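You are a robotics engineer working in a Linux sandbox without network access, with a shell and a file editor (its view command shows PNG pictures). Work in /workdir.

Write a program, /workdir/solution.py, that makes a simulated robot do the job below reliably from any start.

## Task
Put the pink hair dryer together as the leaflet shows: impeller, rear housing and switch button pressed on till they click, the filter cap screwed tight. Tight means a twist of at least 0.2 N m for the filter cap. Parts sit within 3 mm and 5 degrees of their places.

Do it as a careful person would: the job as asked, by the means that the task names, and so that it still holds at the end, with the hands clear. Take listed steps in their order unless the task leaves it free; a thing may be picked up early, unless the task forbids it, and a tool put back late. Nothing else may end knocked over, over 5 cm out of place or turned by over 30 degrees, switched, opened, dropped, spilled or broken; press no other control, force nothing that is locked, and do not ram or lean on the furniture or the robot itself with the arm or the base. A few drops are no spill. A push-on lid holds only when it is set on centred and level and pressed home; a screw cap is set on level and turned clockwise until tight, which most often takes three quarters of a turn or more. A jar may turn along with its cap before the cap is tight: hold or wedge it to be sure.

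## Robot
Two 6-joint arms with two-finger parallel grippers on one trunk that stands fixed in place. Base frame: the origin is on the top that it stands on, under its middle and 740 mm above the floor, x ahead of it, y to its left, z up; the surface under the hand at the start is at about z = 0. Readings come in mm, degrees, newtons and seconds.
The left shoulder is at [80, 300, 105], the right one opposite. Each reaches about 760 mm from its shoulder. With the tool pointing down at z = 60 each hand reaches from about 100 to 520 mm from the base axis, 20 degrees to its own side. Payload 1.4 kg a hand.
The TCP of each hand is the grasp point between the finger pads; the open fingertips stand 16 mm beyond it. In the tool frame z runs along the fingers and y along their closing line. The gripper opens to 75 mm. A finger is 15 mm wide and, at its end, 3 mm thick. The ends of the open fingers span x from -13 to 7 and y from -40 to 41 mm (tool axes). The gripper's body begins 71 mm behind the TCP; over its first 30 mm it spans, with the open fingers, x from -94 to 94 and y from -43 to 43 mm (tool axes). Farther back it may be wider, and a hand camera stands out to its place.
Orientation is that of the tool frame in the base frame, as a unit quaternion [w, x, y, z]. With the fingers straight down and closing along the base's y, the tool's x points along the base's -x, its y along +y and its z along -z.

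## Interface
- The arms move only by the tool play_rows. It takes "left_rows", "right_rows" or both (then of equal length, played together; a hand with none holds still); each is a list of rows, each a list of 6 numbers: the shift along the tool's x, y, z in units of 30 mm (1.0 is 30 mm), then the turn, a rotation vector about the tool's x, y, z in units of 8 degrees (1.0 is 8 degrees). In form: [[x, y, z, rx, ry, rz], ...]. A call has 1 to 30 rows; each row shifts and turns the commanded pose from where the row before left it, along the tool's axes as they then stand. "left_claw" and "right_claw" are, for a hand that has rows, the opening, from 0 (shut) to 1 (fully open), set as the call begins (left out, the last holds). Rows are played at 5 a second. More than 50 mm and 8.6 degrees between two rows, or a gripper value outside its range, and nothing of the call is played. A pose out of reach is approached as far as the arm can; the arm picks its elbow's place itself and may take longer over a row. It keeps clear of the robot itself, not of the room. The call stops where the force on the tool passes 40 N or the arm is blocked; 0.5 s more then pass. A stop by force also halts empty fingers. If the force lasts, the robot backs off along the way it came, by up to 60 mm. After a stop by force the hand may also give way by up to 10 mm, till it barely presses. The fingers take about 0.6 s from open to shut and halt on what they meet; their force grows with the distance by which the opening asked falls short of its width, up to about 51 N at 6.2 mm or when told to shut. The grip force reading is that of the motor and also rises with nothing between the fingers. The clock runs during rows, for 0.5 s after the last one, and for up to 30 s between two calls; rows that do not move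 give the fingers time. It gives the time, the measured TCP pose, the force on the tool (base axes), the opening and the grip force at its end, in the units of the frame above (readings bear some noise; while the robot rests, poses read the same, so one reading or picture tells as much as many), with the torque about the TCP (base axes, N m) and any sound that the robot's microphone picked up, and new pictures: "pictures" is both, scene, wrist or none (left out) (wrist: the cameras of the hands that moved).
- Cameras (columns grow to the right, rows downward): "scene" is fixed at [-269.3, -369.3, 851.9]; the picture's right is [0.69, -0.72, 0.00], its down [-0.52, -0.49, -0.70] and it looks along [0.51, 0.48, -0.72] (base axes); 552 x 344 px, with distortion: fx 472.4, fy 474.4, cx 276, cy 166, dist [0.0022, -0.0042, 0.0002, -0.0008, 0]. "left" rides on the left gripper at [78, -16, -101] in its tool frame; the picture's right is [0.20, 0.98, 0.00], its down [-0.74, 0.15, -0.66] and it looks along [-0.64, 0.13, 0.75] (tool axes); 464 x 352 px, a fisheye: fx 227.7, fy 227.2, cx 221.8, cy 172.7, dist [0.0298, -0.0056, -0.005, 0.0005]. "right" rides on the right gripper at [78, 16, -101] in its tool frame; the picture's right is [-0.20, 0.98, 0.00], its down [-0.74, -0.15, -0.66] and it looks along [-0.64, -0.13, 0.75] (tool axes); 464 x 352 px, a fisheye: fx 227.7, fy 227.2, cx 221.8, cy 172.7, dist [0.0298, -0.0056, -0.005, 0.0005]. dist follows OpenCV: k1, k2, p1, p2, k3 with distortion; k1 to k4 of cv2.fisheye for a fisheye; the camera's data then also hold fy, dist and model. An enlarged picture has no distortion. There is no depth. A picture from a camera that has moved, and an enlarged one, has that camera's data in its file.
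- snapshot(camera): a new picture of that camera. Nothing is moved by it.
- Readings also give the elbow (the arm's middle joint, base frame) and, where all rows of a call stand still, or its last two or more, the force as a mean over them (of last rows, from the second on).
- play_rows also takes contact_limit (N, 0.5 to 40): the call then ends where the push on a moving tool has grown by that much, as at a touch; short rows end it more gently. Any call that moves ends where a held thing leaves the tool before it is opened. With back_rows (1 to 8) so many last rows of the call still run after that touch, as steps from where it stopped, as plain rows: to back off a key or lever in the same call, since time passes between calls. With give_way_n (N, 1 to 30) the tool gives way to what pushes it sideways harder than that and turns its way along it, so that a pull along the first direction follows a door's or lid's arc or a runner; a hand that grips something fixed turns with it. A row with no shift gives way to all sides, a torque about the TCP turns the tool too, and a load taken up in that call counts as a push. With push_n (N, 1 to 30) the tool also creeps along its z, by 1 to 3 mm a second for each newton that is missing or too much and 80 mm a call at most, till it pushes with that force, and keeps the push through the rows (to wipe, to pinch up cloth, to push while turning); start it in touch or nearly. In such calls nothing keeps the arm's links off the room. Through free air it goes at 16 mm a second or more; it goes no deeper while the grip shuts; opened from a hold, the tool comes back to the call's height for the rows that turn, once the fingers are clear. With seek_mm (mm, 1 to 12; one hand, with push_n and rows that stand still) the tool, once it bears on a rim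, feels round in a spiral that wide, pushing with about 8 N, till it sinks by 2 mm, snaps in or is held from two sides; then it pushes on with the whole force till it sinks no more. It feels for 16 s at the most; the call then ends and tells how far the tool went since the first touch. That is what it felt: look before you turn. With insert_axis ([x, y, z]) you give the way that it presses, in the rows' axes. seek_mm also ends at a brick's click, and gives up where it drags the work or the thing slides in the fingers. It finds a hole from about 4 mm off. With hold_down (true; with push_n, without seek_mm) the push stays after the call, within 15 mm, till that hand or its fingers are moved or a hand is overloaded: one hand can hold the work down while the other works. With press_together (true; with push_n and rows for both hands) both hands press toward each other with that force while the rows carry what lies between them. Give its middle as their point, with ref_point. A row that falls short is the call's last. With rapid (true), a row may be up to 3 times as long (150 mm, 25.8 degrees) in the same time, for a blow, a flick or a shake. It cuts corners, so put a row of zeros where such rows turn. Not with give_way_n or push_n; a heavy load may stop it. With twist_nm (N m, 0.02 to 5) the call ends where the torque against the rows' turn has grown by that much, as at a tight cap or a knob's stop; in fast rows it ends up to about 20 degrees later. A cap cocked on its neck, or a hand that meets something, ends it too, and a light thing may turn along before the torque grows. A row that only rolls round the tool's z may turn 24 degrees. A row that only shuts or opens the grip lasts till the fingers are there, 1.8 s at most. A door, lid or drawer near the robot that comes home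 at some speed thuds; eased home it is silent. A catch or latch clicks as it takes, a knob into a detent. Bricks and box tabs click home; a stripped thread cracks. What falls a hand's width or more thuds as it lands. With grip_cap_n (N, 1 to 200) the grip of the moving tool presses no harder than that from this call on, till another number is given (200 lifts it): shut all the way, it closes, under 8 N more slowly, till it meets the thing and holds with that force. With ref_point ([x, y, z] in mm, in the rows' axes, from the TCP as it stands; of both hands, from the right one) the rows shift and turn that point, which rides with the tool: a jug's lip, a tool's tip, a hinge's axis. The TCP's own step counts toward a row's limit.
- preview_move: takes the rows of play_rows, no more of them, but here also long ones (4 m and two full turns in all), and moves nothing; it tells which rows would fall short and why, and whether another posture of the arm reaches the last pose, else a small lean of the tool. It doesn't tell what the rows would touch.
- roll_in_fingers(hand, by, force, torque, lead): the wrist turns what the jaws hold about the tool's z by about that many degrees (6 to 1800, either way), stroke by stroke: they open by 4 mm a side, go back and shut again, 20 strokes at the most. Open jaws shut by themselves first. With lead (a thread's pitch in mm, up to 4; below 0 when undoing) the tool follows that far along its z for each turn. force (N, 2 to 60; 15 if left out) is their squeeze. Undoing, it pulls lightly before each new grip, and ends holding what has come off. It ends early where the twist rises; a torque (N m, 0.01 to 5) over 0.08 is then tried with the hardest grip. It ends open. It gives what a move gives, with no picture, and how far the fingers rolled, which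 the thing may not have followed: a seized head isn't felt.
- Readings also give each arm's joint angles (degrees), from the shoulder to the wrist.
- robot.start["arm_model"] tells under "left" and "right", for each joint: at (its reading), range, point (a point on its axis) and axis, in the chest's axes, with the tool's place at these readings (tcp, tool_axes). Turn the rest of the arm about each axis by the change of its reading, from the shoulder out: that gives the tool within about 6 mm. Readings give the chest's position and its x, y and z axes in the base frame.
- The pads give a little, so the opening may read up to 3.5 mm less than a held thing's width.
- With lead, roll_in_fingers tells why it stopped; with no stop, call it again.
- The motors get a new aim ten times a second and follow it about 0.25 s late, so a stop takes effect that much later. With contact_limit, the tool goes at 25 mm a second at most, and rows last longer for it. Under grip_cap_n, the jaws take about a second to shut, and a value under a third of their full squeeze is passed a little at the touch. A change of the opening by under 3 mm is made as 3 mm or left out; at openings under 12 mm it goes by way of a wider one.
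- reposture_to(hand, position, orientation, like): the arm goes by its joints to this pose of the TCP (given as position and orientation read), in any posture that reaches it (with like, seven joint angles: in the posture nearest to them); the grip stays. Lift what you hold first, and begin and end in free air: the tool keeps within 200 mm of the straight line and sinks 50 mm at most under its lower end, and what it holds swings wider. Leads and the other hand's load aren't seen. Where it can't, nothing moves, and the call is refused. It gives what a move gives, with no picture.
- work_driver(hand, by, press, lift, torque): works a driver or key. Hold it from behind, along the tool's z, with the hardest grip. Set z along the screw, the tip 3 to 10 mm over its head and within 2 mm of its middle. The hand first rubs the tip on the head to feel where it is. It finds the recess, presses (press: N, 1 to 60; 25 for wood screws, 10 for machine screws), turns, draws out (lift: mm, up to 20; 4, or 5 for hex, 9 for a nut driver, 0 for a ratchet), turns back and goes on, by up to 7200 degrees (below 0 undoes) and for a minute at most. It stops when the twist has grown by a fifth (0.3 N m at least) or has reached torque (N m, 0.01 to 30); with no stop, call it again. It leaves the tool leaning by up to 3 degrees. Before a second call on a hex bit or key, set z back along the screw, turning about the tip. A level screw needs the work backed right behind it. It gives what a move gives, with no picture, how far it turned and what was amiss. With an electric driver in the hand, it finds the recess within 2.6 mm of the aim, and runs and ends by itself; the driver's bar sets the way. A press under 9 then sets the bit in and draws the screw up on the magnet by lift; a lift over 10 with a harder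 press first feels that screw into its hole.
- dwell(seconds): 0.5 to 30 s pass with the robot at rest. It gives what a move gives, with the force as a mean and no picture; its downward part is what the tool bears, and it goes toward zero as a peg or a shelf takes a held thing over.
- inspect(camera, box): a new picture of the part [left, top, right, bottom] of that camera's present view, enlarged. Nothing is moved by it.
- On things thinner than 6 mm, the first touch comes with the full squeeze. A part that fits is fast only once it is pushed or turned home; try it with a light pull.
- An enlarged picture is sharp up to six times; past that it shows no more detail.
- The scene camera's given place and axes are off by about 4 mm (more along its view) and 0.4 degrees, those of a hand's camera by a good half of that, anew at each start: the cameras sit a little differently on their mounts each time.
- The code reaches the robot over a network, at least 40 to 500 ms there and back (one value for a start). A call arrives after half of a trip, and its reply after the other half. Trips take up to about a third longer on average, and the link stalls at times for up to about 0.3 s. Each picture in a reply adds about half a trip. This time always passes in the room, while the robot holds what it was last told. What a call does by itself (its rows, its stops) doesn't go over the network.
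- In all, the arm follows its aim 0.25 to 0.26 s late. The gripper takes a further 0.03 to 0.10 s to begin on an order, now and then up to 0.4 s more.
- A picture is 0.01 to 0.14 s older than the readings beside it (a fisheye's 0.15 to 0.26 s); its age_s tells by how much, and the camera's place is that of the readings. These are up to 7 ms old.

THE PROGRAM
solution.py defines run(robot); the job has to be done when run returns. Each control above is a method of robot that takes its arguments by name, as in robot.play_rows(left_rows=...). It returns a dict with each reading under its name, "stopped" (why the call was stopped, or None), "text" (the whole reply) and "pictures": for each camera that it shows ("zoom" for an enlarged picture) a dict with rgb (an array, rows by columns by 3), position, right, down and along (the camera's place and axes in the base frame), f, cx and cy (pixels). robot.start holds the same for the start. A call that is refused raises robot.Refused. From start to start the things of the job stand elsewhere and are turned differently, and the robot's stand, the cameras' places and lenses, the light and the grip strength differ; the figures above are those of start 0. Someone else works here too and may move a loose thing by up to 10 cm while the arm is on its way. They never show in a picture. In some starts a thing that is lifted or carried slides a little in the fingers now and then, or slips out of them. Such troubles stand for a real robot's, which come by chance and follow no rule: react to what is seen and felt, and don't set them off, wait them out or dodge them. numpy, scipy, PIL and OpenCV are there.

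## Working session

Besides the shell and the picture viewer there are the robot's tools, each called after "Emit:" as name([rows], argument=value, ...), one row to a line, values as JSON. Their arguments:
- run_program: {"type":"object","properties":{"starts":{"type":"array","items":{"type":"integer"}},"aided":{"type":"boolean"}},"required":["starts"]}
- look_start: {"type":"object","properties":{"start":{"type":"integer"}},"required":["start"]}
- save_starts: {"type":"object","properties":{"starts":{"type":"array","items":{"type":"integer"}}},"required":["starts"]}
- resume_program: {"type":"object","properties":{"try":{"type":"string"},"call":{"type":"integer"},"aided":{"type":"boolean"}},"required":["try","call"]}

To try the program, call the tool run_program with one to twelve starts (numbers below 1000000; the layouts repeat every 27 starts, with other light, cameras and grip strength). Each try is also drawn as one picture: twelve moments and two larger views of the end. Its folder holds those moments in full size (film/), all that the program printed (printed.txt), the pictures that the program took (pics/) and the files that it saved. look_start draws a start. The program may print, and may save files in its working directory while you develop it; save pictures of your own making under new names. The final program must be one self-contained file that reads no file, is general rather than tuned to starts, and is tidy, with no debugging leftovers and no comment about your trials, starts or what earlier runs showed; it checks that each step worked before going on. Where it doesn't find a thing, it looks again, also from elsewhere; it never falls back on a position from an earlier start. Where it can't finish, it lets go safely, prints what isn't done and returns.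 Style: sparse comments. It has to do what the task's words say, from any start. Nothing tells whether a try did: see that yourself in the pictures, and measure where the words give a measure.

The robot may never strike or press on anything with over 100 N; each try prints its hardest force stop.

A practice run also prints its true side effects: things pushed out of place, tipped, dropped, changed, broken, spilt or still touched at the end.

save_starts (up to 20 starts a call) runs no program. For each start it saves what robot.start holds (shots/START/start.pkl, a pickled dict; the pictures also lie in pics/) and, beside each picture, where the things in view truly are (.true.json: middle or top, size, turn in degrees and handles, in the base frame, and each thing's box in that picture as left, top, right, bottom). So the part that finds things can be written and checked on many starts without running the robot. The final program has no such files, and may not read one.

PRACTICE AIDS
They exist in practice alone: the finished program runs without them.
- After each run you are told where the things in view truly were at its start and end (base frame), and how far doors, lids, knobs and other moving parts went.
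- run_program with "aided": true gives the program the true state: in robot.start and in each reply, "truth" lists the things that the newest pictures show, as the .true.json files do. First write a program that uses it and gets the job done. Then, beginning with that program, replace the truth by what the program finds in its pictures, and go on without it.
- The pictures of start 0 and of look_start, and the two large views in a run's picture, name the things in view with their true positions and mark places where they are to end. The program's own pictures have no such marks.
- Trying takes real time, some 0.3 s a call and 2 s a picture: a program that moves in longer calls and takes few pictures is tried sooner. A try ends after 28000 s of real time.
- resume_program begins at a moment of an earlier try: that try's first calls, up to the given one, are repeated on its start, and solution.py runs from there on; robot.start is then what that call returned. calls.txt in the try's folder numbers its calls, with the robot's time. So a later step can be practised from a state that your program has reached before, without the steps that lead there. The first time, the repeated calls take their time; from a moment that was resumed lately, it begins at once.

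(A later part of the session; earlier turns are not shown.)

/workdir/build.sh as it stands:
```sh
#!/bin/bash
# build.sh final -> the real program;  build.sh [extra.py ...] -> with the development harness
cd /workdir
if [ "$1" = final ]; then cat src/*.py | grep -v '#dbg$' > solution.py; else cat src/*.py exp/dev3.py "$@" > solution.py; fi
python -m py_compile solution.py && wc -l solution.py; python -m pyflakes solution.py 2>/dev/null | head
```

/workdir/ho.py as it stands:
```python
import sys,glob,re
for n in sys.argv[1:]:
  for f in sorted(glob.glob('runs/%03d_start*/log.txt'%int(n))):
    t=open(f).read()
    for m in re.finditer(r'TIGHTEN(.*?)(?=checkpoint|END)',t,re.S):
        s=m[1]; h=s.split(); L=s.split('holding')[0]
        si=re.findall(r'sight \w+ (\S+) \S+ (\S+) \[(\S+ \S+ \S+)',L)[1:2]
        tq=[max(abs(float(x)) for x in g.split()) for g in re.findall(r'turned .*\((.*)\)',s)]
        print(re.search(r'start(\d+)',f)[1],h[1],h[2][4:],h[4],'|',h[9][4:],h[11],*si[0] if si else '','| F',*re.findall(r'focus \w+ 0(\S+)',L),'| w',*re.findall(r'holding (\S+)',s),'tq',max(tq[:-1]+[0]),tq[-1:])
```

```bash
cd /workdir && ./build.sh && cp -r src old/src_025 && cat src/z_job.py src/h_search.py src/d_world.py && cat exp/dev3.py
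```

```text
2511 solution.py


# ---------------------------------------------------------------- the job

class Job:
    def __init__(self, robot):
        self.robot, self.world = robot, World()
        for side in ("left", "right"):
            Arm(robot, side, self.world)
        self.search, self.hands = Search(robot, self.world), None

    def attempt(self, action, *args):
        try:
            action(*args)
        except (Trouble, self.robot.Refused) as trouble:
            note("TROUBLE", trouble)  #dbg
            print("Trouble: %s." % trouble)
            return False
        return True

    def work(self):
        self.search.survey()
        self.hands = Hands(self.world, self.search)
        self.assemble()

    def assemble(self):
        for part in self.world.parts:
            self.world.mishaps = []
            for _ in range(20):
                if part.state == "home":
                    break
                checkpoint(self)  #dbg
                if not self.attempt(self.advance, part):
                    self.world.mishaps += [arm.tool for arm in self.world.arms]
                    self.recover()
                    if part.state == "loose" and len(self.world.mishaps) > 2:
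                        self.rest()
            else:
                raise Trouble("the %s could not be put in" % part.name)

    def advance(self, part):
        hands = self.hands
        strayed = [p for p in self.world.parts if p.state == "lost" and p.last_seen is not None]
        if part.state == "lost":
            if not hands.fell_on_dryer(part):
                self.search.find(part)
        elif part.state == "loose" and strayed:
            self.search.find(strayed[0])
        elif part.state == "loose":
            hands.fetch(part)
        elif part.state == "set":
            hands.seat(part)
        elif hands.main.held:
            hands.put_in(part)
        else:
            hands.put_aside(hands.helper)

    def recover(self):
        for arm in (self.hands.main, self.hands.helper):
            any(self.attempt(self.hands.free, arm) for _ in range(3))

    def rest(self):
        for arm in self.world.arms * 2:
            self.attempt(arm.rest)

    def finish(self):
        if self.hands:
            self.recover()
        self.rest()


def run(robot):
    job = Job(robot)
    job.attempt(job.work)
    job.finish()
    left = [p.name for p in job.world.parts if p.state != "home"]
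    print("Not done: %s." % ", ".join(left) if left else "The hair dryer is put together.")


# ---------------------------------------------------------------- looking round

class Search:
    LOOKOUTS = [vec(back, elbow, 84, 90, 0) for back, elbow in ((-20, 85), (-5, 70), (10, 55))]

    def __init__(self, robot, world):
        self.world, self.scene = world, Camera(robot, "scene", world)
        self.cameras = world.arms + [self.scene]

    def survey(self):
        world = self.world
        self.find_board()
        pics = self.overview()
        for arm in world.arms:
            arm.find_fingers()
            sights = []
            for turn in (0, 25, 50):
                arm.travel(arm.drawn_in(turn, self.LOOKOUTS))
                sights.append(arm.sight())
            if not any(sights):
                raise Trouble("the %s hand's camera does not make out the board" % arm.side)
            pics += filter(None, sights)
            arm.choose_parks()
            arm.rest()
        self.find_leaflet(pics)
        by_clarity = sorted(world.parts, key=lambda p: -p.clarity * p.size)
        for part in by_clarity:
            self.examine(part, pics, move=False)
        for part in by_clarity:
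            if part.state == "lost" and not self.examine(part, pics, move=True):
                self.comb(part, pics)

    def find_board(self):
        world, scene = self.world, self.scene
        whole = scene.picture([0, 0, *scene.size])
        board, doubt = find_board([whole], 6), 7
        for turn in (0, 25, 50):
            if turn == 0 or board is None:
                for arm in world.arms:
                    arm.must(arm.follow(joint_line(arm.sign, arm.q, np.r_[turn, self.LOOKOUTS[turn > 0]], 28, 6.5)))
            if board is None:
                board, doubt = find_board([arm.picture(arm.WIDE) for arm in world.arms], 25), 25
        if board is None:
            raise Trouble("the board with the dryer body is not to be seen")
        world.set_board(board)
        for arm in world.arms:
            arm.P[arm.BASE, arm.BASE] = spread([doubt, doubt, 1.5], [0.2, 0.2, doubt / 9])
        fit = Fit([whole], world.landmarks(), board[:3, 3], spread([doubt, doubt, 7], [0.5, 0.5, doubt / 9]))
        scene.shift_by(inv(fit.M))
        scene.learn_colour(scene.place_picture(whole))

    def find_leaflet(self, pics):
        T = self.world.leaflet
        fit = Fit(pics, [(LEAFLET, T)], T[:3, 3], spread([8, 3, 0.5], [0.2, 0.2, 0.6], T[:3, :3]))
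        if fit.score > 0.4 and fit.count > 40:
            self.world.leaflet = shifted(T, T[:3, 0] * (untwist(fit.M, T[:3, 3])[:3] @ T[:3, 0]))

    def overview(self):
        return [self.scene.zoom(apply(self.world.board, vec(x, -20, 20)), 250) for x in (-170, 170)]

    def find(self, part):
        for arm in self.world.arms:
            arm.rest()
        pics = self.overview() + list(filter(None, (arm.sight() for arm in self.world.arms)))
        if not (self.examine(part, pics, move=False) or self.examine(part, pics, move=True) or self.comb(part, pics)):
            part.last_seen = None
            raise Trouble("the %s is not to be found" % part.name)

    def muster(self, but, pic=None):
        """Checks that the other loose parts lie where they did; tells whether all of them do."""
        others = [p for p in self.world.parts if p.state == "loose" and p is not but]
        pics = self.overview() + [pic] * bool(pic) if others else []

        def gone(part):
            views = [p for p in pics if p.inside(p.project(part.middle)[0], 5)[0]
                     and p.source.view_of(part.middle, part.radius, [part.shape]) > 0.7]
            if not views or max(colour_match(p, part, part.T) for p in views) > 0.6 * part.hue:
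                return False
            return appraise(views[0].source.zoom(part.middle, part.size + 22), part, part.T, spread(3, 2), strict=0.5)[0] < 0.55

        moved = list(filter(gone, others))
        for part in moved:
            note("  moved", part.name)  #dbg
            part.lose()
            self.examine(part, pics, move=False)
        return not moved

    def comb(self, part, pics):
        """Looks at one region after another from near by, those least seen so far first."""
        world = self.world
        regions = apply(world.board, np.array([(x, y, 15.0) for x in (-270, -90, 90, 270) for y in (-230, -60, 120)]))
        around = np.mgrid[-80:81:20, -80:81:20, 10:11].reshape(3, -1).T

        def known(point):
            P = point + around
            seen = np.mean([pic.inside(pic.project(P)[0]) & unblocked(P, pic.eye, pic.blockers + world.blockers()) for pic in pics])
            return seen + (0 if part.last_seen is None else norm(point - part.last_seen) / 200)

        for point in sorted(regions, key=known):
            arm = self.go_see(point, 300)
            if arm:
                view = [arm.sight() or arm.picture(arm.WIDE)]
                if self.examine(part, view, move=False) or self.examine(part, view, move=True):
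                    return True
        return False

    def go_see(self, point, distance, arms=()):
        """Brings a hand's camera to where it sees a point; tells which arm's, if any."""
        for arm in sorted(arms or self.world.arms, key=lambda a: abs(norm(a.root - point) - 400)):
            arm.other.rest()
            q = arm.viewpoint(point, distance)
            if q is not None:
                arm.travel(q)
                return arm
        return None

    def close_ups(self, part, point):
        def merit(camera):
            view = camera.view_of(point, part.size)
            return (view > 0.5) * view ** 2 * camera.lens["f"] / norm(camera.camera[:3, 3] - point)

        return [c.zoom(point, part.size + 22) for c in sorted(filter(merit, self.cameras), key=merit, reverse=True)[:2]]

    def examine(self, part, pics, move):
        """Takes close-ups of what may be the part in some wide pictures; tells whether it was among them."""
        world, best = self.world, (0.0, None, None, None)
        rivals = [p for p in world.parts if p is not part and p.state == "lost" and p.colour == part.colour]
        for point, hint in candidates(world, part, pics)[:2 if move else 4]:
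            if move:
                arm = hint > 0.15 and self.go_see(point, 240)
                if not arm:
                    continue
                arm.sight()
            views = self.close_ups(part, point)
            if views:
                best = max(best, (*settle(world, part, views, point, 8), views, point), key=lambda b: b[0])
            note("  examine", part.name, move, point, hint, [v.source.name for v in views], best[0])  #dbg
            if best[0] > 0.85:
                break
        worth, T, views, point = best
        if worth < 0.68 or worth < 0.85 and any(settle(world, p, views, point, 8)[0] > worth for p in rivals):
            return False
        part.rest_at(T)
        note(" found", part.name, worth, versus(part))  #dbg
        return True


# ---------------------------------------------------------------- what is where

class Obstacles:
    """Signed distance to tubes (pose, outer r, inner r, from z, to z), convex blocks and balls."""

    def __init__(self, tubes, blocks, balls):
        self.axis = np.array([t[0][:3, 2] for t in tubes])
        self.centre = np.array([apply(t[0], UP * (t[3] + t[4]) / 2) for t in tubes])
        self.outer, self.inner, self.half = np.array([(t[1], t[2] or -99, (t[4] - t[3]) / 2) for t in tubes]).T
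        self.blocks = [(block, inv(T)) for block, T in blocks]
        self.balls = balls

    def room(self, P, blocks=None, depth=0):
        d = P[:, None] - self.centre
        t = (d * self.axis).sum(2)
        rho = np.sqrt(np.maximum((d * d).sum(2) - t * t, 0))
        a, b = np.abs(t) - self.half, np.maximum(rho - self.outer, self.inner - rho)
        room = (np.hypot(np.maximum(a, 0), np.maximum(b, 0)) + np.minimum(np.maximum(a, b), 0)).min(1)
        room = np.minimum(room, P[:, 2] + depth)
        for block, T in blocks or self.blocks:
            room = np.minimum(room, block.distance(apply(T, P)))
        if len(self.balls):
            room = np.minimum(room, (cdist(P, self.balls[:, :3]) - self.balls[:, 3]).min(1))
        return room

    def room_across(self, P):
        """Like room, but the surfaces that things stand on don't count."""
        return self.room(P, self.blocks[1:], 999)

    def clearance(self, balls):
        return float((self.room(balls[:, :3]) - balls[:, 3]).min())


def moved_balls(T, balls):
    return np.c_[apply(T, balls[:, :3]), balls[:, 3]]


def ball_gap(A, B):
    return float((cdist(A[:, :3], B[:, :3]) - A[:, 3:] - B[:, 3]).min())


STAND_BALLS = np.array([(0, 0, 20, 62)] + [(-110, y, 645, 50) for y in (-45, 0, 45)] + [
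    (-0.3 * h, 0, 60 + h, 34) for h in range(0, 560, 28)] + [(60, y, z, 55) for y in (-300, 300) for z in (40, 110, 170)], float)


class World:
    STAND = [(np.eye(4), 52, 0, 0, 50), (np.eye(4), 45, 0, 50, 110), (pose(rot_y(-16.7), vec(0, 0, 60)), 34, 0, 0, 560),
             (pose(None, vec(-110, 0, 590)), 110, 0, 0, 110)] + [
        (pose(None, vec(60, y, 0)), 45, 0, 0, 130) for y in (-300, 300)]
    PLATES = [box(22, 98, y - 103, y + 103, 0, 50) for y in (-300, 300)]

    def __init__(self):
        self.parts = make_parts()
        self.board = self.body = self.leaflet = None
        self.arms, self.heard, self.mishaps = [], "", []

    def set_board(self, T):
        self.board, self.body, self.leaflet = T, T @ BODY_ON_BOARD, T @ LEAFLET_ON_BOARD

    @property
    def stand(self):
        """All places are reckoned from the board as first seen; this is where the arms then find their stand."""
        left, right = (arm.x[arm.BASE] for arm in self.arms)
        return twist(np.r_[(left + right)[:2] / 2, 0, 0, 0, (right[0] - left[0]) / 600], vec(60, 0, 0))

    def part(self, name):
        return next(p for p in self.parts if p.name == name)

    def home(self, part, height=None):
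        """The pose of a part at its place, or on the way there with its underside at this height."""
        T = self.body @ STEM_ON_BODY if part.on_stem else self.body
        return shifted(T, UP * (part.seat if height is None else height))

    def headroom(self, part):
        """The height over which a part can be brought in from the side."""
        return part.mouth if part.on_stem else max([BARREL_TOP] + [p.seat + p.height for p in self.parts if p.state == "home"])

    def dryer(self):
        return [(BODY, self.body), (STEM, self.body @ STEM_ON_BODY)] + [
            (p.shape, p.T) for p in self.parts if p.state == "home"]

    def mates(self, part):
        """The shapes of a part and of what it goes on or into."""
        return [part.shape] + ([STEM] if part.on_stem else [shape for shape, _ in self.dryer()])

    def landmarks(self):
        return [(BOARD, self.board)] + self.dryer()

    def blockers(self):
        """All that may hide something in a picture."""
        if self.board is None:
            return []
        return self.landmarks() + [(LEAFLET, self.leaflet)] + [
            (p.shape, p.T) for p in self.parts if p.T is not None and p.state != "home"]

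    def obstacles(self, arm=None, skip=(), parked=False):
        stand = self.stand
        tubes, blocks = [(stand @ T, *sizes) for T, *sizes in self.STAND], [(plate, stand) for plate in self.PLATES]
        if self.board is not None:
            tubes += [(self.body, *t) for t in BODY_TUBES] + [(self.body @ STEM_ON_BODY, 3, 0, 59, 68)]
            blocks = [(BOARD.blocks[0], self.board), (LEAFLET.blocks[0], self.leaflet)] + blocks
            blocks += [(b, self.board) for b in WALL] + [(b, self.body) for b in BODY_BLOCKS]
        for p in self.parts:
            if p.T is not None and p.state != "held" and p not in skip:
                tubes += [(p.T, r, inner * (p.state == "home"), z0, z1) for r, inner, z0, z1 in p.tubes]
        others = [a.balls(a.parks[-1] if parked else a.q, coarse=True) for a in self.arms if arm is not None and a is not arm]
        return Obstacles(tubes, blocks, np.vstack(others) if others else [])

    def hover(self, part, T):
        """How far a part in some pose floats over the board and the table, or is sunk in them."""
        P = apply(T, part.corners)
        return abs(min(P[:, 2].min(), BOARD.blocks[0].distance(apply(inv(self.board), P)).min()))

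    def level(self, p):
        """Height of the surface under a point."""
        return BOARD_TOP if (np.abs(apply(inv(self.board), p)[:2]) < BOARD_HALF).all() else 0.0


def board_marks():
    """Points in the board's frame: pairs on and off its free edges, on the leaflet and on the dryer body."""
    rim = [(x, -165, 0, -1) for x in np.linspace(-250, 250, 14)]
    rim += [(275 * s, y, s, 0) for s in (-1, 1) for y in np.linspace(-140, 140, 9)]
    rim = np.array(rim)
    inner, outer = (np.c_[rim[:, :2] + d * rim[:, 2:], np.full(len(rim), z)] for d, z in ((-20, BOARD_TOP), (26, 0)))
    paper = [apply(LEAFLET_ON_BOARD, vec(x, -97 + 0.577 * z, z)) for x in np.linspace(-185, 185, 6) for z in (45, 140, 235)]
    pink = [apply(BODY_ON_BOARD, vec(x, 0, 50)) for x in (-20, 0, 20, 50, 75, 100, 125)]
    return inner, outer, np.array(paper), np.array(pink)


def board_likeness(pic, poses):
    """How well the colours of a picture suit each of many board poses (an array of them)."""
    tones, to_camera = pic.tones(1.6), inv(pic.T) @ poses

    def colours(P):
        X = P @ to_camera[:, :3, :3].transpose(0, 2, 1) + to_camera[:, None, :3, 3]
        uv = pic.c + pic.f * X[..., :2] / np.maximum(X[..., 2:], 1e-3)
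        seen = (X[..., 2] > 20) & (uv > 0).all(2) & (uv < (pic.w, pic.h)).all(2)
        return np.moveaxis(lookup(tones, np.clip(uv, -1, 2000)), 2, 0), seen

    (a, seen_a), (b, seen_b), (paper, seen_paper), (pink, seen_pink) = map(colours, board_marks())
    wood = seen_a & seen_b & (a[2] < -0.2) & (b[2] < -0.2) & (a[1] > 0) & (b[1] > 0)
    score = (wood * np.clip((b[1] - a[1]) / 0.15, -1, 1)).sum(1)
    score += 0.5 * (seen_paper * np.where(paper[2] < -0.3, -1, paper[0] > 4.6)).sum(1)
    return score + 1.5 * (seen_pink & (pink[1] > 0.35) & (pink[2] > -0.15)).sum(1)


def many_twists(d, pivot):
    T = np.tile(np.eye(4), (len(d), 1, 1))
    T[:, :3, :3] = Rotation.from_rotvec(d[:, 3:]).as_matrix()
    T[:, :3, 3] = pivot + d[:, :3] - T[:, :3, :3] @ pivot
    return T


def rough_motion(pic, board, pivot, prior):
    """The motion of the board, within a wide prior, that best suits the colours of a picture."""
    root, rng = np.linalg.cholesky(prior), np.random.default_rng(1)
    best, size = np.zeros((1, 6)), 1.4
    for _ in range(4):
        z = (best[:, None] + size * rng.normal(size=(len(best), 6000 // len(best), 6))).reshape(-1, 6)
        worth = board_likeness(pic, many_twists(z @ root.T, pivot) @ board) - 0.15 * (z * z).sum(1)
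        best, size = z[np.argsort(-worth)[:60]], size * 0.45
    return twist(root @ best.mean(0), pivot)


# ---- development harness
import pickle,time,traceback
np.set_printoptions(precision=2,suppress=True,linewidth=220)
DEG=np.array([1,1,1,57.3,57.3,57.3])
DEV=dict(calls=0,truth={},t=0.0,world=None,log=None,shots=[],points=[],cpu=time.process_time(),real=time.time())
def fmt(v):
    if isinstance(v,(float,np.floating)): return '%.2f'%v
    if isinstance(v,np.ndarray): return '['+' '.join('%.2f'%x if abs(x)<10 else '%.1f'%x for x in v.ravel())+']'
    if isinstance(v,(tuple,list)): return '('+' '.join(map(fmt,v))+')'
    return str(v)
def note(*a):
    if DEV['log']: print('c%d p%d'%(DEV['calls'],len(DEV['shots'])-1),*map(fmt,a),file=DEV['log'],flush=True)
def keep(pic):
    w=DEV['world']
    if w is not None:
        if DEV['shots']: DEV['shots'][-1]['T']=DEV['last'].T.copy()
        DEV['last']=pic
        DEV['shots'].append(dict(jpg=cv2.imencode('.jpg',pic.rgb[...,::-1],[cv2.IMWRITE_JPEG_QUALITY,96,cv2.IMWRITE_JPEG_SAMPLING_FACTOR,cv2.IMWRITE_JPEG_SAMPLING_FACTOR_444])[1].tobytes(),f=pic.f,c=pic.c,T=pic.T.copy(),T0=pic.T.copy(),
            cam=pic.source.name,call=DEV['calls'],tag=' '.join(f.name for f in traceback.extract_stack()[-6:-2] if f.name[0]!='<'),state=snapshot_state(),truth=dict(DEV['truth'])))
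    return pic
ARM_KEYS='x way P band q aim doubt mount local in_hand parks retreat width tan tan_count fixed'.split()
def snapshot_state(full=False):
    import copy
    w=DEV['world']; sc=DEV['scene']
    return copy.deepcopy(dict(board=w.board,body=w.body,parts=[{k:getattr(p,k) for k in('T','state','last_seen')} for p in w.parts],scene=dict(fixed=sc.fixed,tan=sc.tan,tan_count=sc.tan_count),
        arms=[dict({k:getattr(a,k) for k in ARM_KEYS if full or k!='P'},held=a.held and a.held.name) for a in w.arms]))
def restore_state(job,s):
    w=job.world
    if s['board'] is not None: w.set_board(s['board']); w.body=s['body']
    for p,d in zip(w.parts,s['parts']): p.__dict__.update(d)
    job.search.scene.__dict__.update(s['scene'])
    for a,d in zip(w.arms,s['arms']): a.__dict__.update(d); a.held=a.held and w.part(a.held)
    if s['board'] is not None: job.hands=Hands(w,job.search)
def checkpoint(job):
    DEV['points'].append((DEV['calls'],snapshot_state(True))); note('-- checkpoint t=%d cpu=%d real=%d'%(DEV['t'],time.process_time()-DEV['cpu'],time.time()-DEV['real']))
def true_in_world(t):
    b=DEV['truth'].get('dryer board')
    return apply(DEV['world'].board@inv(pose(rot_z(b['yaw']),vec(*b['centre'][:2],0))),vec(*t['centre']))
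def versus(part):
    t=DEV['truth'].get(part.name)
    if not t or part.T is None: return '?'
    return 'tilt %.0f/%s err %s%s'%(part.tilt,t['tilt'],fmt(part.middle-true_in_world(t)),'' if t['call']>=DEV['calls']-1 else ' old')
def at_home(part):
    t,b=DEV['truth'].get(part.name),DEV['truth'].get('dryer body'); w=DEV['world']
    s='AT %s %s'%(fmt(part.T[:3,3]-w.home(part,0)[:3,3]),fmt(np.degrees(part.T[:2,2])))
    if t and t['call']>=DEV['calls']-1: s+=' TRUE %s t%s body t%s'%(fmt((true_in_world(t)-UP*part.height/2-w.home(part,0)[:3,3]).round()).replace('.00',''),t['tilt'],b['tilt'])
    return s
def cap_turn():
    t=DEV['truth']
    return 'filter cap' in t and 'cap yaw %s housing %s'%(t['filter cap']['yaw'],t['rear housing']['yaw'])
def show(g,T):
    G=g.tool(T); return '%s h%s lean%d world%.0f az%.0f open%d cost%.1f'%(g.arm.side,g.grip.height,g.lean,angle(G[:3,2],-UP),(math.degrees(math.atan2(-G[0,1],G[1,1]))-g.arm.azimuth(G[:3,3])+180)%360-180,g.opening,g.cost)
class Proxy:
    def __init__(s,r): s.r=r; s.start=r.start; s.Refused=r.Refused; s.see(r.start)
    def see(s,reply):
        DEV['t']=reply.get('time_s',DEV['t'])
        if reply.get('pictures'):
            for t in reply.get('truth') or []: DEV['truth'][t['name']]=dict(centre=t['centre'],yaw=t['yaw'],tilt=t.get('tilt'),call=DEV['calls']) if 'centre' in t else None
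        if reply.get('stopped') or reply.get('heard'): note('  !!',reply.get('stopped'),reply.get('heard'))
        if DEV.get('text') and DEV['calls']: note('  text',repr(reply.get('text')),[k for k in reply if not k.startswith(('left','right','chest'))],len(reply))
    def __getattr__(s,name):
        def call(**kw):
            if DEV['t']>DEV.get('limit',1700): raise RuntimeError('dev time limit')
            reply=getattr(s.r,name)(**kw); DEV['calls']+=1; s.see(reply); return reply
        return call
real_run=run
RESUME=None
def run(robot):
    DEV['log']=open('log.txt','w')
    init=Job.__init__
    def new_init(job,r):
        init(job,r); DEV['world']=job.world; DEV['scene']=job.search.scene
        if RESUME:
            restore_state(job,RESUME[1]); job.search.survey=lambda:None
    Job.__init__=new_init
    proxy=Proxy(robot)
    if RESUME:
        DEV['calls']=RESUME[0]; st=dict(robot.start); st['pictures']={}
        for c in('left','right','scene'):
            r=proxy.snapshot(camera=c); st['pictures'][c]=r['pictures'][c]; st.update({k:v for k,v in r.items() if k!='pictures'})
        proxy.start=st
    try: real_run(proxy)
    except BaseException: note(traceback.format_exc()); raise
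    finally:
        note('END t=%d cpu=%d real=%d'%(DEV['t'],time.process_time()-DEV['cpu'],time.time()-DEV['real']))
        st={k:v for k,v in proxy.start.items() if k!='truth'}
        pickle.dump(dict(shots=DEV['shots'],points=DEV['points'],start=st),open('shots.pkl','wb'))
```

Emit:
run_program(starts=[71,73,76,78,61,54,68,70,66,72,56,62], aided=true)

```text
start 71: the program ran to its end; ended at 1067 s after 730 calls; force stops 0; side effects: none; picture: runs/025_start71/film.png
truly, at the start (base frame, mm): mica liner middle [211.0, 22.0, 44.0], turned 50.0 degrees; heater core middle [190.0, -201.0, 22.0], turned 130.0 degrees; dryer motor middle [317.0, -199.0, 37.0], turned -126.0 degrees; lint filter middle [485.0, -33.0, 22.0], turned -111.0 degrees; dryer impeller middle [411.0, -308.0, 25.0], turned -13.0 degrees; rear housing middle [567.0, -157.0, 52.0], turned 56.0 degrees; filter cap middle [570.0, -290.0, 24.0], turned 26.0 degrees; switch button middle [446.0, -369.0, 22.0], turned 119.0 degrees; dryer body middle [410.0, -135.0, 55.0], turned -49.0 degrees; dryer board middle [410.0, -112.0, 30.0], turned -49.0 degrees; dryer leaflet middle [611.0, 60.0, 133.0], turned -49.0 degrees
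truly, at the end (base frame, mm): lint filter middle [371.0, -91.0, 159.0], turned -81.0 degrees; rear housing middle [371.0, -91.0, 124.0], turned 75.0 degrees; filter cap middle [371.0, -91.0, 161.0], turned 61.0 degrees; switch button middle [426.0, -156.0, 82.0], turned 177.0 degrees; dryer body middle [409.0, -135.0, 55.0], turned -49.0 degrees; dryer board middle [410.0, -112.0, 30.0], turned -49.0 degrees
Trouble: the right arm stopped: stopped in row 6 (right hand): the held thing left the tool; the commanded pose is now the measured one.
Trouble: the right arm stopped: stopped in row 9 (right hand): the held thing left the tool; the commanded pose is now the measured one.
The hair dryer is put together.

start 73: the program ran to its end; ended at 822 s after 672 calls; force stops 0; side effects: none; picture: runs/025_start73/film.png
truly, at the start (base frame, mm): mica liner middle [338.0, 99.0, 44.0], turned -153.0 degrees; heater core middle [208.0, 1.0, 43.0], turned 155.0 degrees; dryer motor middle [382.0, -219.0, 37.0], turned 134.0 degrees; lint filter middle [624.0, -200.0, 22.0], turned -120.0 degrees; dryer impeller middle [182.0, -82.0, 25.0], turned -13.0 degrees; rear housing middle [473.0, -39.0, 52.0], turned 59.0 degrees; filter cap middle [544.0, -332.0, 24.0], turned 61.0 degrees; switch button middle [254.0, -141.0, 22.0], turned 163.0 degrees; dryer body middle [413.0, -146.0, 55.0], turned -47.0 degrees; dryer board middle [412.0, -123.0, 30.0], turned -47.0 degrees; dryer leaflet middle [607.0, 57.0, 133.0], turned -47.0 degrees
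truly, at the end (base frame, mm): mica liner middle [375.0, -104.0, 56.0], turned -152.0 degrees; heater core middle [375.0, -103.0, 55.0], turned 126.0 degrees; lint filter middle [375.0, -103.0, 160.0], turned -119.0 degrees; rear housing middle [375.0, -104.0, 124.0], turned 76.0 degrees; filter cap middle [375.0, -104.0, 161.0], turned 93.0 degrees; switch button middle [432.0, -167.0, 82.0], turned 172.0 degrees; dryer body middle [414.0, -147.0, 55.0], turned -48.0 degrees; dryer board middle [412.0, -123.0, 30.0], turned -47.0 degrees
Trouble: the mica liner is no longer where it was.
The hair dryer is put together.

start 76: the program ran to its end; ended at 1000 s after 714 calls; force stops 0; side effects: none; picture: runs/025_start76/film.png
truly, at the start (base frame, mm): mica liner middle [266.0, -280.0, 44.0], turned 45.0 degrees; heater core middle [212.0, -56.0, 43.0], turned -25.0 degrees; dryer motor middle [168.0, -240.0, 31.0], turned -152.0 degrees; lint filter middle [400.0, -89.0, 22.0], turned -113.0 degrees; dryer impeller middle [85.0, -91.0, 25.0], turned -1.0 degrees; rear housing middle [547.0, -364.0, 46.0], turned 134.0 degrees; filter cap middle [524.0, -236.0, 24.0], turned 18.0 degrees; switch button middle [371.0, -318.0, 22.0], turned 126.0 degrees; dryer body middle [335.0, -175.0, 55.0], turned -47.0 degrees; dryer board middle [334.0, -152.0, 30.0], turned -47.0 degrees; dryer leaflet middle [528.0, 28.0, 133.0], turned -47.0 degrees
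truly, at the end (base frame, mm): lint filter middle [297.0, -134.0, 159.0], turned 179.0 degrees; rear housing middle [297.0, -134.0, 124.0], turned -155.0 degrees; filter cap middle [297.0, -134.0, 161.0], turned 24.0 degrees; switch button middle [355.0, -196.0, 82.0], turned 167.0 degrees; dryer body middle [336.0, -176.0, 55.0], turned -47.0 degrees; dryer board middle [334.0, -152.0, 30.0], turned -47.0 degrees
Trouble: the left arm stopped: stopped in row 7 (left hand): the held thing left the tool; the commanded pose is now the measured one.
The hair dryer is put together.

start 78: the program ran to its end; ended at 808 s after 655 calls; force stops 0; side effects: none; picture: runs/025_start78/film.png
truly, at the start (base frame, mm): mica liner middle [98.0, -100.0, 44.0], turned -105.0 degrees; heater core middle [243.0, -31.0, 43.0], turned -134.0 degrees; dryer motor middle [173.0, -173.0, 37.0], turned -87.0 degrees; lint filter middle [618.0, -221.0, 22.0], turned 83.0 degrees; dryer impeller middle [312.0, -230.0, 25.0], turned -147.0 degrees; rear housing middle [468.0, -132.0, 52.0], turned 47.0 degrees; filter cap middle [518.0, -253.0, 24.0], turned 46.0 degrees; switch button middle [231.0, -213.0, 22.0], turned 132.0 degrees; dryer body middle [349.0, -154.0, 55.0], turned -44.0 degrees; dryer board middle [347.0, -131.0, 30.0], turned -44.0 degrees; dryer leaflet middle [553.0, 42.0, 133.0], turned -44.0 degrees
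truly, at the end (base frame, mm): heater core middle [307.0, -116.0, 55.0], turned -157.0 degrees; lint filter middle [308.0, -115.0, 159.0], turned 103.0 degrees; rear housing middle [308.0, -115.0, 124.0], turned 51.0 degrees; filter cap middle [308.0, -115.0, 161.0], turned 66.0 degrees; switch button middle [369.0, -174.0, 82.0], turned -172.0 degrees; dryer body middle [349.0, -155.0, 55.0], turned -44.0 degrees; dryer board middle [347.0, -131.0, 30.0], turned -44.0 degrees
The hair dryer is put together.

start 61: the program ran to its end; ended at 1136 s after 742 calls; force stops 0; side effects: none; picture: runs/025_start61/film.png
truly, at the start (base frame, mm): mica liner middle [152.0, -201.0, 44.0], turned -139.0 degrees; heater core middle [89.0, 29.0, 21.0], turned 59.0 degrees; dryer motor middle [103.0, -99.0, 37.0], turned 54.0 degrees; lint filter middle [341.0, -43.0, 22.0], turned 6.0 degrees; dryer impeller middle [336.0, -281.0, 25.0], turned -71.0 degrees; rear housing middle [477.0, -130.0, 52.0], turned -39.0 degrees; filter cap middle [544.0, -223.0, 24.0], turned -155.0 degrees; switch button middle [251.0, -125.0, 22.0], turned 110.0 degrees; dryer body middle [364.0, -186.0, 55.0], turned -39.0 degrees; dryer board middle [360.0, -163.0, 30.0], turned -39.0 degrees; dryer leaflet middle [518.0, 51.0, 133.0], turned -39.0 degrees
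truly, at the end (base frame, mm): lint filter middle [319.0, -149.0, 159.0], turned 35.0 degrees; rear housing middle [318.0, -150.0, 124.0], turned -54.0 degrees; filter cap middle [318.0, -150.0, 161.0], turned -110.0 degrees; switch button middle [384.0, -203.0, 82.0], turned -170.0 degrees; dryer body middle [363.0, -186.0, 55.0], turned -39.0 degrees; dryer board middle [360.0, -163.0, 30.0], turned -39.0 degrees
The hair dryer is put together.

start 54: the program ran to its end; ended at 990 s after 682 calls; force stops 0; side effects: none; picture: runs/025_start54/film.png
truly, at the start (base frame, mm): mica liner middle [291.0, 229.0, 44.0], turned -167.0 degrees; heater core middle [419.0, 418.0, 22.0], turned 8.0 degrees; dryer motor middle [138.0, 96.0, 37.0], turned 136.0 degrees; lint filter middle [262.0, -185.0, 18.0], turned -46.0 degrees; dryer impeller middle [144.0, 180.0, 25.0], turned 166.0 degrees; rear housing middle [382.0, 30.0, 52.0], turned 85.0 degrees; filter cap middle [389.0, -171.0, 24.0], turned 158.0 degrees; switch button middle [128.0, -23.0, 22.0], turned 6.0 degrees; dryer body middle [281.0, 79.0, 55.0], turned -94.0 degrees; dryer board middle [297.0, 96.0, 30.0], turned -94.0 degrees; dryer leaflet middle [561.0, 79.0, 133.0], turned -94.0 degrees
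truly, at the end (base frame, mm): mica liner middle [285.0, 136.0, 56.0], turned 171.0 degrees; heater core middle [285.0, 135.0, 55.0], turned 18.0 degrees; lint filter middle [285.0, 136.0, 159.0], turned 123.0 degrees; rear housing middle [285.0, 136.0, 124.0], turned 78.0 degrees; filter cap middle [285.0, 136.0, 161.0], turned -180.0 degrees; switch button middle [279.0, 51.0, 82.0], turned 70.0 degrees; dryer body middle [281.0, 78.0, 55.0], turned -94.0 degrees; dryer board middle [297.0, 96.0, 30.0], turned -94.0 degrees
Trouble: the left arm stopped: stopped in row 8 (left hand): the held thing left the tool; the commanded pose is now the measured one.
The hair dryer is put together.

start 68: the program ran to its end; ended at 885 s after 738 calls; force stops 0; side effects: none; picture: runs/025_start68/film.png
truly, at the start (base frame, mm): mica liner middle [538.0, 138.0, 44.0], turned 26.0 degrees; heater core middle [647.0, 167.0, 43.0], turned 105.0 degrees; dryer motor middle [370.0, 226.0, 37.0], turned 18.0 degrees; lint filter middle [376.0, -67.0, 22.0], turned 59.0 degrees; dryer impeller middle [269.0, 214.0, 19.0], turned -157.0 degrees; rear housing middle [467.0, 23.0, 52.0], turned 61.0 degrees; filter cap middle [233.0, -143.0, 20.0], turned 147.0 degrees; switch button middle [262.0, 105.0, 22.0], turned 25.0 degrees; dryer body middle [378.0, 93.0, 55.0], turned -136.0 degrees; dryer board middle [401.0, 94.0, 30.0], turned -136.0 degrees; dryer leaflet middle [584.0, -96.0, 133.0], turned -136.0 degrees
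truly, at the end (base frame, mm): mica liner middle [419.0, 133.0, 56.0], turned 14.0 degrees; dryer motor middle [420.0, 132.0, 109.0], turned 6.0 degrees; dryer impeller middle [419.0, 132.0, 133.0], turned -124.0 degrees; rear housing middle [420.0, 132.0, 124.0], turned 61.0 degrees; filter cap middle [420.0, 132.0, 161.0], turned -152.0 degrees; switch button middle [358.0, 74.0, 82.0], turned 42.0 degrees; dryer body middle [378.0, 93.0, 55.0], turned -137.0 degrees; dryer board middle [401.0, 94.0, 30.0], turned -136.0 degrees
The hair dryer is put together.

start 70: the program ran to its end; ended at 760 s after 662 calls; force stops 0; side effects: none; picture: runs/025_start70/film.png
truly, at the start (base frame, mm): mica liner middle [419.0, 284.0, 44.0], turned 40.0 degrees; heater core middle [586.0, 281.0, 43.0], turned 30.0 degrees; dryer motor middle [524.0, 405.0, 32.0], turned 179.0 degrees; lint filter middle [244.0, -68.0, 22.0], turned 123.0 degrees; dryer impeller middle [162.0, 177.0, 25.0], turned 178.0 degrees; rear housing middle [415.0, 77.0, 52.0], turned 113.0 degrees; filter cap middle [272.0, 4.0, 24.0], turned 50.0 degrees; switch button middle [204.0, 120.0, 22.0], turned -141.0 degrees; dryer body middle [328.0, 163.0, 55.0], turned -137.0 degrees; dryer board middle [351.0, 164.0, 30.0], turned -137.0 degrees; dryer leaflet middle [566.0, -1.0, 133.0], turned -137.0 degrees
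truly, at the end (base frame, mm): mica liner middle [370.0, 201.0, 56.0], turned 7.0 degrees; heater core middle [369.0, 200.0, 55.0], turned 16.0 degrees; dryer motor middle [371.0, 201.0, 109.0], turned 122.0 degrees; lint filter middle [371.0, 201.0, 159.0], turned 165.0 degrees; rear housing middle [370.0, 201.0, 124.0], turned 125.0 degrees; filter cap middle [370.0, 201.0, 161.0], turned 77.0 degrees; switch button middle [308.0, 143.0, 82.0], turned -83.0 degrees; dryer body middle [328.0, 162.0, 55.0], turned -137.0 degrees; dryer board middle [351.0, 164.0, 30.0], turned -137.0 degrees
The hair dryer is put together.

start 66: the program ran to its end; ended at 710 s after 604 calls; force stops 0; side effects: none; picture: runs/025_start66/film.png
truly, at the start (base frame, mm): mica liner middle [356.0, 66.0, 44.0], turned -142.0 degrees; heater core middle [147.0, -27.0, 43.0], turned 57.0 degrees; dryer motor middle [170.0, 40.0, 37.0], turned 142.0 degrees; lint filter middle [590.0, -173.0, 22.0], turned -29.0 degrees; dryer impeller middle [259.0, 11.0, 25.0], turned -165.0 degrees; rear housing middle [501.0, -84.0, 52.0], turned -39.0 degrees; filter cap middle [494.0, -233.0, 24.0], turned 63.0 degrees; dryer body middle [388.0, -140.0, 55.0], turned -39.0 degrees; dryer board middle [384.0, -118.0, 30.0], turned -39.0 degrees; dryer leaflet middle [551.0, 88.0, 133.0], turned -39.0 degrees
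truly, at the end (base frame, mm): mica liner middle [344.0, -104.0, 56.0], turned -152.0 degrees; dryer impeller middle [344.0, -104.0, 133.0], turned 170.0 degrees; rear housing middle [344.0, -104.0, 124.0], turned -35.0 degrees; filter cap middle [344.0, -104.0, 161.0], turned 157.0 degrees; switch button middle [410.0, -158.0, 82.0], turned -77.0 degrees; dryer body middle [389.0, -141.0, 55.0], turned -39.0 degrees; dryer board middle [384.0, -118.0, 30.0], turned -39.0 degrees
The hair dryer is put together.

start 72: the program ran to its end; ended at 1121 s after 760 calls; force stops 0; side effects: none; picture: runs/025_start72/film.png
truly, at the start (base frame, mm): mica liner middle [591.0, 152.0, 44.0], turned 121.0 degrees; heater core middle [628.0, 334.0, 22.0], turned -51.0 degrees; dryer motor middle [431.0, 264.0, 37.0], turned -176.0 degrees; lint filter middle [286.0, -68.0, 22.0], turned -107.0 degrees; dryer impeller middle [320.0, 289.0, 25.0], turned 121.0 degrees; rear housing middle [219.0, 37.0, 52.0], turned -18.0 degrees; filter cap middle [455.0, 98.0, 24.0], turned 121.0 degrees; switch button middle [113.0, 182.0, 9.0], turned 32.0 degrees; dryer body middle [355.0, 127.0, 55.0], turned -140.0 degrees; dryer board middle [378.0, 127.0, 30.0], turned -140.0 degrees; dryer leaflet middle [557.0, -72.0, 133.0], turned -139.0 degrees
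truly, at the end (base frame, mm): heater core middle [396.0, 165.0, 55.0], turned 34.0 degrees; dryer motor middle [398.0, 165.0, 109.0], turned 161.0 degrees; lint filter middle [398.0, 164.0, 159.0], turned -70.0 degrees; dryer impeller middle [399.0, 165.0, 133.0], turned 99.0 degrees; rear housing middle [398.0, 165.0, 124.0], turned 20.0 degrees; filter cap middle [398.0, 165.0, 161.0], turned 114.0 degrees; switch button middle [334.0, 109.0, 82.0], turned 117.0 degrees; dryer body middle [354.0, 127.0, 55.0], turned -139.0 degrees; dryer board middle [378.0, 127.0, 30.0], turned -140.0 degrees
The hair dryer is put together.

start 56: the program ran to its end; ended at 648 s after 677 calls; force stops 0; side effects: none; picture: runs/025_start56/film.png
truly, at the start (base frame, mm): mica liner middle [479.0, 403.0, 44.0], turned 140.0 degrees; heater core middle [322.0, 203.0, 43.0], turned -126.0 degrees; dryer motor middle [506.0, 277.0, 37.0], turned 149.0 degrees; lint filter middle [516.0, 152.0, 22.0], turned 81.0 degrees; dryer impeller middle [262.0, 127.0, 25.0], turned 47.0 degrees; rear housing middle [337.0, -103.0, 52.0], turned -131.0 degrees; filter cap middle [203.0, -36.0, 24.0], turned 1.0 degrees; switch button middle [375.0, 285.0, 22.0], turned -117.0 degrees; dryer body middle [382.0, 127.0, 55.0], turned -132.0 degrees; dryer board middle [405.0, 130.0, 30.0], turned -132.0 degrees; dryer leaflet middle [603.0, -45.0, 133.0], turned -132.0 degrees
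truly, at the end (base frame, mm): mica liner middle [419.0, 171.0, 56.0], turned 105.0 degrees; heater core middle [418.0, 171.0, 55.0], turned -130.0 degrees; dryer motor middle [420.0, 171.0, 109.0], turned 130.0 degrees; lint filter middle [195.0, 76.0, 22.0], turned 6.0 degrees; dryer impeller middle [421.0, 171.0, 133.0], turned 73.0 degrees; rear housing middle [420.0, 171.0, 124.0], turned -90.0 degrees; filter cap middle [203.0, -36.0, 24.0], turned 1.0 degrees; switch button middle [375.0, 285.0, 22.0], turned -117.0 degrees; dryer body middle [382.0, 127.0, 55.0], turned -131.0 degrees; dryer board middle [405.0, 130.0, 30.0], turned -132.0 degrees
Trouble: no hand can take the lint filter where it lies.
Trouble: no hand can take the lint filter where it lies.
Trouble: the lint filter could not be put in.
Not done: lint filter, filter cap, switch button.

start 62: the program ran to its end; ended at 1000 s after 662 calls; force stops 0; side effects: none; picture: runs/025_start62/film.png
truly, at the start (base frame, mm): mica liner middle [295.0, 87.0, 44.0], turned -156.0 degrees; heater core middle [324.0, -220.0, 43.0], turned -142.0 degrees; dryer motor middle [317.0, -335.0, 31.0], turned 116.0 degrees; lint filter middle [360.0, -27.0, 22.0], turned -145.0 degrees; dryer impeller middle [163.0, -175.0, 25.0], turned 177.0 degrees; rear housing middle [452.0, -89.0, 52.0], turned -15.0 degrees; filter cap middle [595.0, -244.0, 24.0], turned 77.0 degrees; switch button middle [247.0, -108.0, 22.0], turned 52.0 degrees; dryer body middle [375.0, -164.0, 55.0], turned -41.0 degrees; dryer board middle [372.0, -141.0, 30.0], turned -41.0 degrees; dryer leaflet middle [546.0, 58.0, 133.0], turned -41.0 degrees
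truly, at the end (base frame, mm): mica liner middle [333.0, -126.0, 56.0], turned 174.0 degrees; heater core middle [333.0, -126.0, 55.0], turned -127.0 degrees; lint filter middle [332.0, -125.0, 159.0], turned -98.0 degrees; rear housing middle [333.0, -126.0, 124.0], turned 14.0 degrees; filter cap middle [333.0, -126.0, 161.0], turned 94.0 degrees; switch button middle [396.0, -182.0, 82.0], turned 96.0 degrees; dryer body middle [376.0, -164.0, 55.0], turned -42.0 degrees; dryer board middle [372.0, -141.0, 30.0], turned -41.0 degrees
Trouble: the right arm stopped: stopped in row 6 (right hand): the held thing left the tool; the commanded pose is now the measured one.
The hair dryer is put together.
```

```bash
cd /workdir && grep -n "FETCH\|TROUBLE\|found\|moved\|set down\|closed\|!!" runs/025_start56/log.txt | cut -c1-260 | tail -60
```

```text
164:c166 p87 FETCH dryer motor (0.10 left h27 lean25 world25 az1 open48 cost0.1) False
169:c171 p91 FETCH dryer motor (0.14 left h27 lean25 world25 az2 open48 cost0.1) False
180:c187 p98   closed 22.90 35.20 [-1.33 -0.36 0.53] [0.69 -0.24 0.35] tilt 0/0 err [3.29 -1.22 0.90] old
228:c227 p114 FETCH dryer impeller (0.14 left h22 lean25 world25 az-6 open42 cost0.1) False
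238:c241 p120   closed 16.60 51.60 [-0.35 0.81 1.07] [-0.10 0.17 0.72] tilt 0/0 err [-0.17 1.84 2.20] old
240:c246 p124   moved switch button
244:c250 p128  found switch button 0.71 tilt 0/0 err [4.11 1.49 0.05]
270:c272 p135   !! None snap
278:c277 p137 FETCH rear housing (0.86 left h73 lean30 world30 az-5 open75 cost0.1) False
280:c282 p141   moved switch button
295:c299 p157  found switch button 0.69 tilt 0/0 err [-0.30 -1.40 -0.04]
297:c299 p157 FETCH rear housing (0.93 left h73 lean30 world30 az-5 open75 cost0.1) False
299:c304 p161   moved switch button
313:c321 p177  found switch button 0.69 tilt 0/0 err [-0.30 -1.43 -0.06]
315:c321 p177 FETCH rear housing (0.92 left h73 lean30 world30 az-5 open75 cost0.1) False
317:c326 p181   moved switch button
331:c344 p198  found switch button 0.70 tilt 0/0 err [-0.30 -1.44 -0.06]
333:c344 p198 FETCH rear housing (0.92 left h73 lean30 world30 az-5 open75 cost0.1) False
335:c349 p202   moved switch button
350:c366 p218  found switch button 0.69 tilt 0/0 err [-0.30 -1.44 -0.06]
352:c366 p218 FETCH rear housing (0.92 left h73 lean30 world30 az-5 open75 cost0.1) False
355:c371 p222   moved switch button
360:c377 p228  found switch button 0.68 tilt 86/0 err [-294.0 -395.5 -12.9]
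363:c378 p229 FETCH rear housing (0.93 left h73 lean30 world30 az-5 open75 cost0.1) False
370:c389 p235   closed 50.60 50.80 [0.63 -0.38 1.87] [-1.74 -0.75 1.10] tilt 0/0 err [-0.49 0.46 0.39] old
422:c434 p253   !! None snap
430:c439 p255 FETCH lint filter None (12.23 left h17 lean-40 world41 az107 open55 cost6.0 [398.4 304.7 14.0] [0.00 0.00 1.00] left h17 lean-40 world40 az88 open66 cost2.2)
433:c444 p259   moved switch button
436:c447 p262  found switch button 1.02 tilt 0/0 err [-0.32 -1.43 -0.07]
439:c448 p263 FETCH lint filter None (7.60 left h17 lean15 world15 az33 open66 cost3.5 [198.8 80.7 14.0] [0.00 0.00 1.00] left h17 lean15 world15 az-2 open66 cost0.0)
449:c461 p270   closed 41.60 6.10 [-0.66 -0.23 0.77] [-0.42 -0.67 0.60] tilt 0/0 err [-1.15 -2.81 -1.64] old
455:c474 p277   set down 0.88 tilt 0/0 err [-1.08 2.68 1.76]
457:c474 p277 FETCH lint filter (0.09 left h17 lean25 world25 az-2 open66 cost0.1) False
459:c479 p281   moved switch button
473:c495 p296  found switch button 0.69 tilt 0/0 err [-0.29 -1.43 -0.06]
475:c495 p296 FETCH lint filter (0.08 left h17 lean25 world25 az-2 open66 cost0.1) False
478:c500 p300   moved switch button
492:c517 p316  found switch button 0.69 tilt 0/0 err [-0.30 -1.44 -0.06]
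494:c517 p316 FETCH lint filter (0.09 left h17 lean25 world25 az-2 open66 cost0.0) False
497:c522 p320   moved switch button
514:c545 p341  found switch button 0.97 tilt 0/0 err [2.33 0.07 -0.34]
516:c545 p341 FETCH lint filter (0.08 left h17 lean25 world25 az-2 open66 cost0.0) False
518:c550 p345   moved switch button
535:c574 p367  found switch button 0.97 tilt 0/0 err [2.13 -0.10 -0.40]
537:c574 p367 FETCH lint filter (0.08 left h17 lean25 world25 az-2 open66 cost0.1) False
539:c579 p371   moved switch button
553:c596 p387  found switch button 0.69 tilt 0/0 err [-0.30 -1.43 -0.06]
555:c596 p387 FETCH lint filter (0.08 left h17 lean25 world25 az-2 open66 cost0.0) False
557:c601 p391   moved switch button
571:c620 p409  found switch button 0.68 tilt 0/0 err [-0.29 -1.43 -0.06]
573:c620 p409 FETCH lint filter (0.08 left h17 lean25 world25 az-2 open66 cost0.0) False
575:c625 p413   moved switch button
605:c665 p446  found switch button 0.70 tilt 0/0 err [-0.13 -1.23 -1.69]
607:c665 p446 FETCH lint filter None None
608:c665 p446 TROUBLE no hand can take the lint filter where it lies
614:c672 p452  found lint filter 0.82 tilt 1/0 err [-2.10 0.17 0.21]
616:c672 p452 FETCH lint filter None None
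617:c672 p452 TROUBLE no hand can take the lint filter where it lies
622:c677 p457  found lint filter 0.82 tilt 1/0 err [-2.09 0.20 0.24]
623:c677 p457 TROUBLE the lint filter could not be put in
```

```bash
cd /workdir && for s in 71 76 54 62; do echo == $s; grep -n -B8 "left the tool" runs/025_start$s/log.txt | grep -v "miss\|TROUBLE" | cut -c1-200; done; python ho.py 25
```

```text
== 71
105-c123 p75    look 1.03 (0.67 0.60 0.88) [0.30 0.71 -0.33 0.15 -0.11 0.08] tilt 87/90 err [1.64 -1.78 1.67]
106-c125 p76    look 1.05 (0.68 0.61 0.88) [-0.09 0.65 0.17 0.28 -0.35 -0.01] tilt 87/90 err [1.94 -1.06 1.34]
112-c130 p76   closed 41.80 30.60 [-0.57 0.20 0.12] [0.35 0.37 -1.41] tilt 88/90 err [1.85 -0.41 1.51] old
113:c131 p76   !! stopped in row 6 (right hand): the held thing left the tool; the commanded pose is now the measured one None
--
206-c241 p136    look 1.08 (0.74 0.63 0.89) [-0.32 0.20 0.78 0.15 -0.45 -0.01] tilt 0/0 err [2.13 -0.76 0.06]
207-c243 p137    look 1.05 (0.71 0.55 0.88) [0.13 0.08 -0.18 0.13 -0.44 0.00] tilt 0/0 err [1.80 -0.56 0.84]
210-c245 p137   closed 22.80 36.60 [0.23 -0.60 1.05] [-0.59 1.83 0.67] tilt 0/0 err [1.93 -0.48 0.66] old
211-c247 p138    held 1.01 (0.68 0.54 0.74) [0.21 -0.00 0.03 0.13 -0.76 -0.00] tilt 1/1 err [2.03 -0.63 0.85]
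212-c249 p140 -- checkpoint t=405 cpu=142 real=734
213-c249 p140 PUT IN dryer motor right h27 lean25 world25 az0 open44 cost0.0
214:c250 p140   !! stopped in row 9 (right hand): the held thing left the tool; the commanded pose is now the measured one thud
== 76
170-c178 p91   closed 23.00 39.20 [0.04 1.07 -0.28] [0.91 -0.32 1.83] tilt 26/27 err [-2.49 -1.91 1.38] old
171-c180 p92    held 0.75 (0.51 0.51 0.66) [-0.59 -1.55 -0.54 0.56 -0.57 -0.02] tilt 27/27 err [-2.45 -2.26 1.53]
172:c183 p94   !! stopped in row 7 (left hand): the held thing left the tool; the commanded pose is now the measured one None
== 54
79-c85 p52    look 1.05 (0.69 0.57 0.89) [-1.96 -1.50 0.80 2.76 10.4 0.26] tilt 91/90 err [2.95 -0.04 0.17]
80-c86 p52     short [-0.12 -1.96 0.28 -0.22 0.90 0.32] [0.37 0.77 1.02 0.96 0.70 0.74]
81-c87 p53    look 1.07 (0.70 0.63 0.87) [0.75 -0.06 -0.26 0.91 -0.18 0.11] tilt 87/90 err [0.98 -1.54 0.96]
82-c89 p54    look 1.03 (0.67 0.61 0.88) [-0.03 0.15 -0.86 0.08 -0.12 -0.09] tilt 86/90 err [1.73 -1.60 0.71]
85-c91 p54   closed 14.60 30.20 [1.14 1.64 1.04] [0.40 -0.53 0.04] tilt 86/90 err [1.70 -1.45 -0.15] old
86-c93 p55    held 0.97 (0.63 0.56 0.71) [0.82 0.38 -3.37 -1.64 2.77 -0.47] tilt 86/90 err [0.82 -1.67 0.94]
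87:c96 p57   !! stopped in row 8 (left hand): the held thing left the tool; the commanded pose is now the measured one None
== 62
251-c269 p153    look 1.15 (0.76 0.95 0.78) [-0.37 0.18 0.41 0.14 0.05 -0.00] tilt 0/0 err [2.19 1.16 -1.84]
252-c271 p154    look 1.11 (0.73 0.94 0.76) [-0.41 0.81 -0.02 -0.00 0.18 -0.00] tilt 0/0 err [1.82 1.34 -1.43]
253-c273 p155    look 1.07 (0.70 0.94 0.75) [-0.50 -0.21 0.06 -0.11 0.28 -0.00] tilt 0/0 err [1.42 2.15 -1.45]
258-c277 p155   closed 50.60 45.30 [0.81 0.03 0.84] [-1.68 0.37 -1.09] tilt 0/0 err [0.92 1.94 -1.39] old
259:c278 p155   !! stopped in row 6 (right hand): the held thing left the tool; the commanded pose is now the measured one None
54 h88 75 az56 | 40 az-10 0.56 2.90 0.67 -0.40 -1.17 | F .49 .51 .50 | w 67.80 tq 0.29 [0.38]
61 h93 78 az-36 | 40 az31 0.66 0.90 0.27 1.00 0.04 | F .50 .52 .54 | w 66.60 tq 0.34 [0.6]
62 h93 78 az-46 | 40 az20 0.57 14.90 -0.81 10.5 3.83 | F .45 .46 .49 .47 | w 66.90 tq 0.31 [0.53]
66 h93 78 az-46 | 40 az51 0.57 7.89 2.61 8.83 0.53 | F .48 .51 .50 | w 67.00 tq 0.2 [0.5]
68 h88 75 az56 | 40 az-31 0.56 5.93 0.23 -2.80 5.34 | F .49 .57 .61 | w 67.40 tq 0.33 [0.4]
70 h93 78 az51 | 35 az-31 0.57 15.04 2.05 -10.1 -8.86 | F .51 .53 .52 | w 67.10 tq 0.33 [0.43]
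71 h88 75 az-61 | 40 az51 0.67 1.34 0.85 1.38 -0.37 | F .54 .58 .53 | w 67.70 tq 0.42 [0.84]
72 h93 78 az51 | 40 az-31 0.58 2.10 0.68 -1.29 2.50 | F .47 .54 .53 | w 67.00 tq 0.16 [0.55]
73 h88 75 az-61 | 40 az51 0.60 42.25 -5.53 5.58 1.96 | F .10 .49 .51 .46 .46 | w 67.50 tq 0.27 [0.51]
76 h93 78 az-51 | 40 az41 0.62 2.95 0.99 -0.24 1.08 | F .54 .54 .53 | w 67.00 tq 0.27 [0.36]
78 h88 75 az-51 | 40 az51 0.65 6.10 1.61 6.34 0.57 | F .51 .55 .52 | w 67.90 tq 0.3 [0.28]
```

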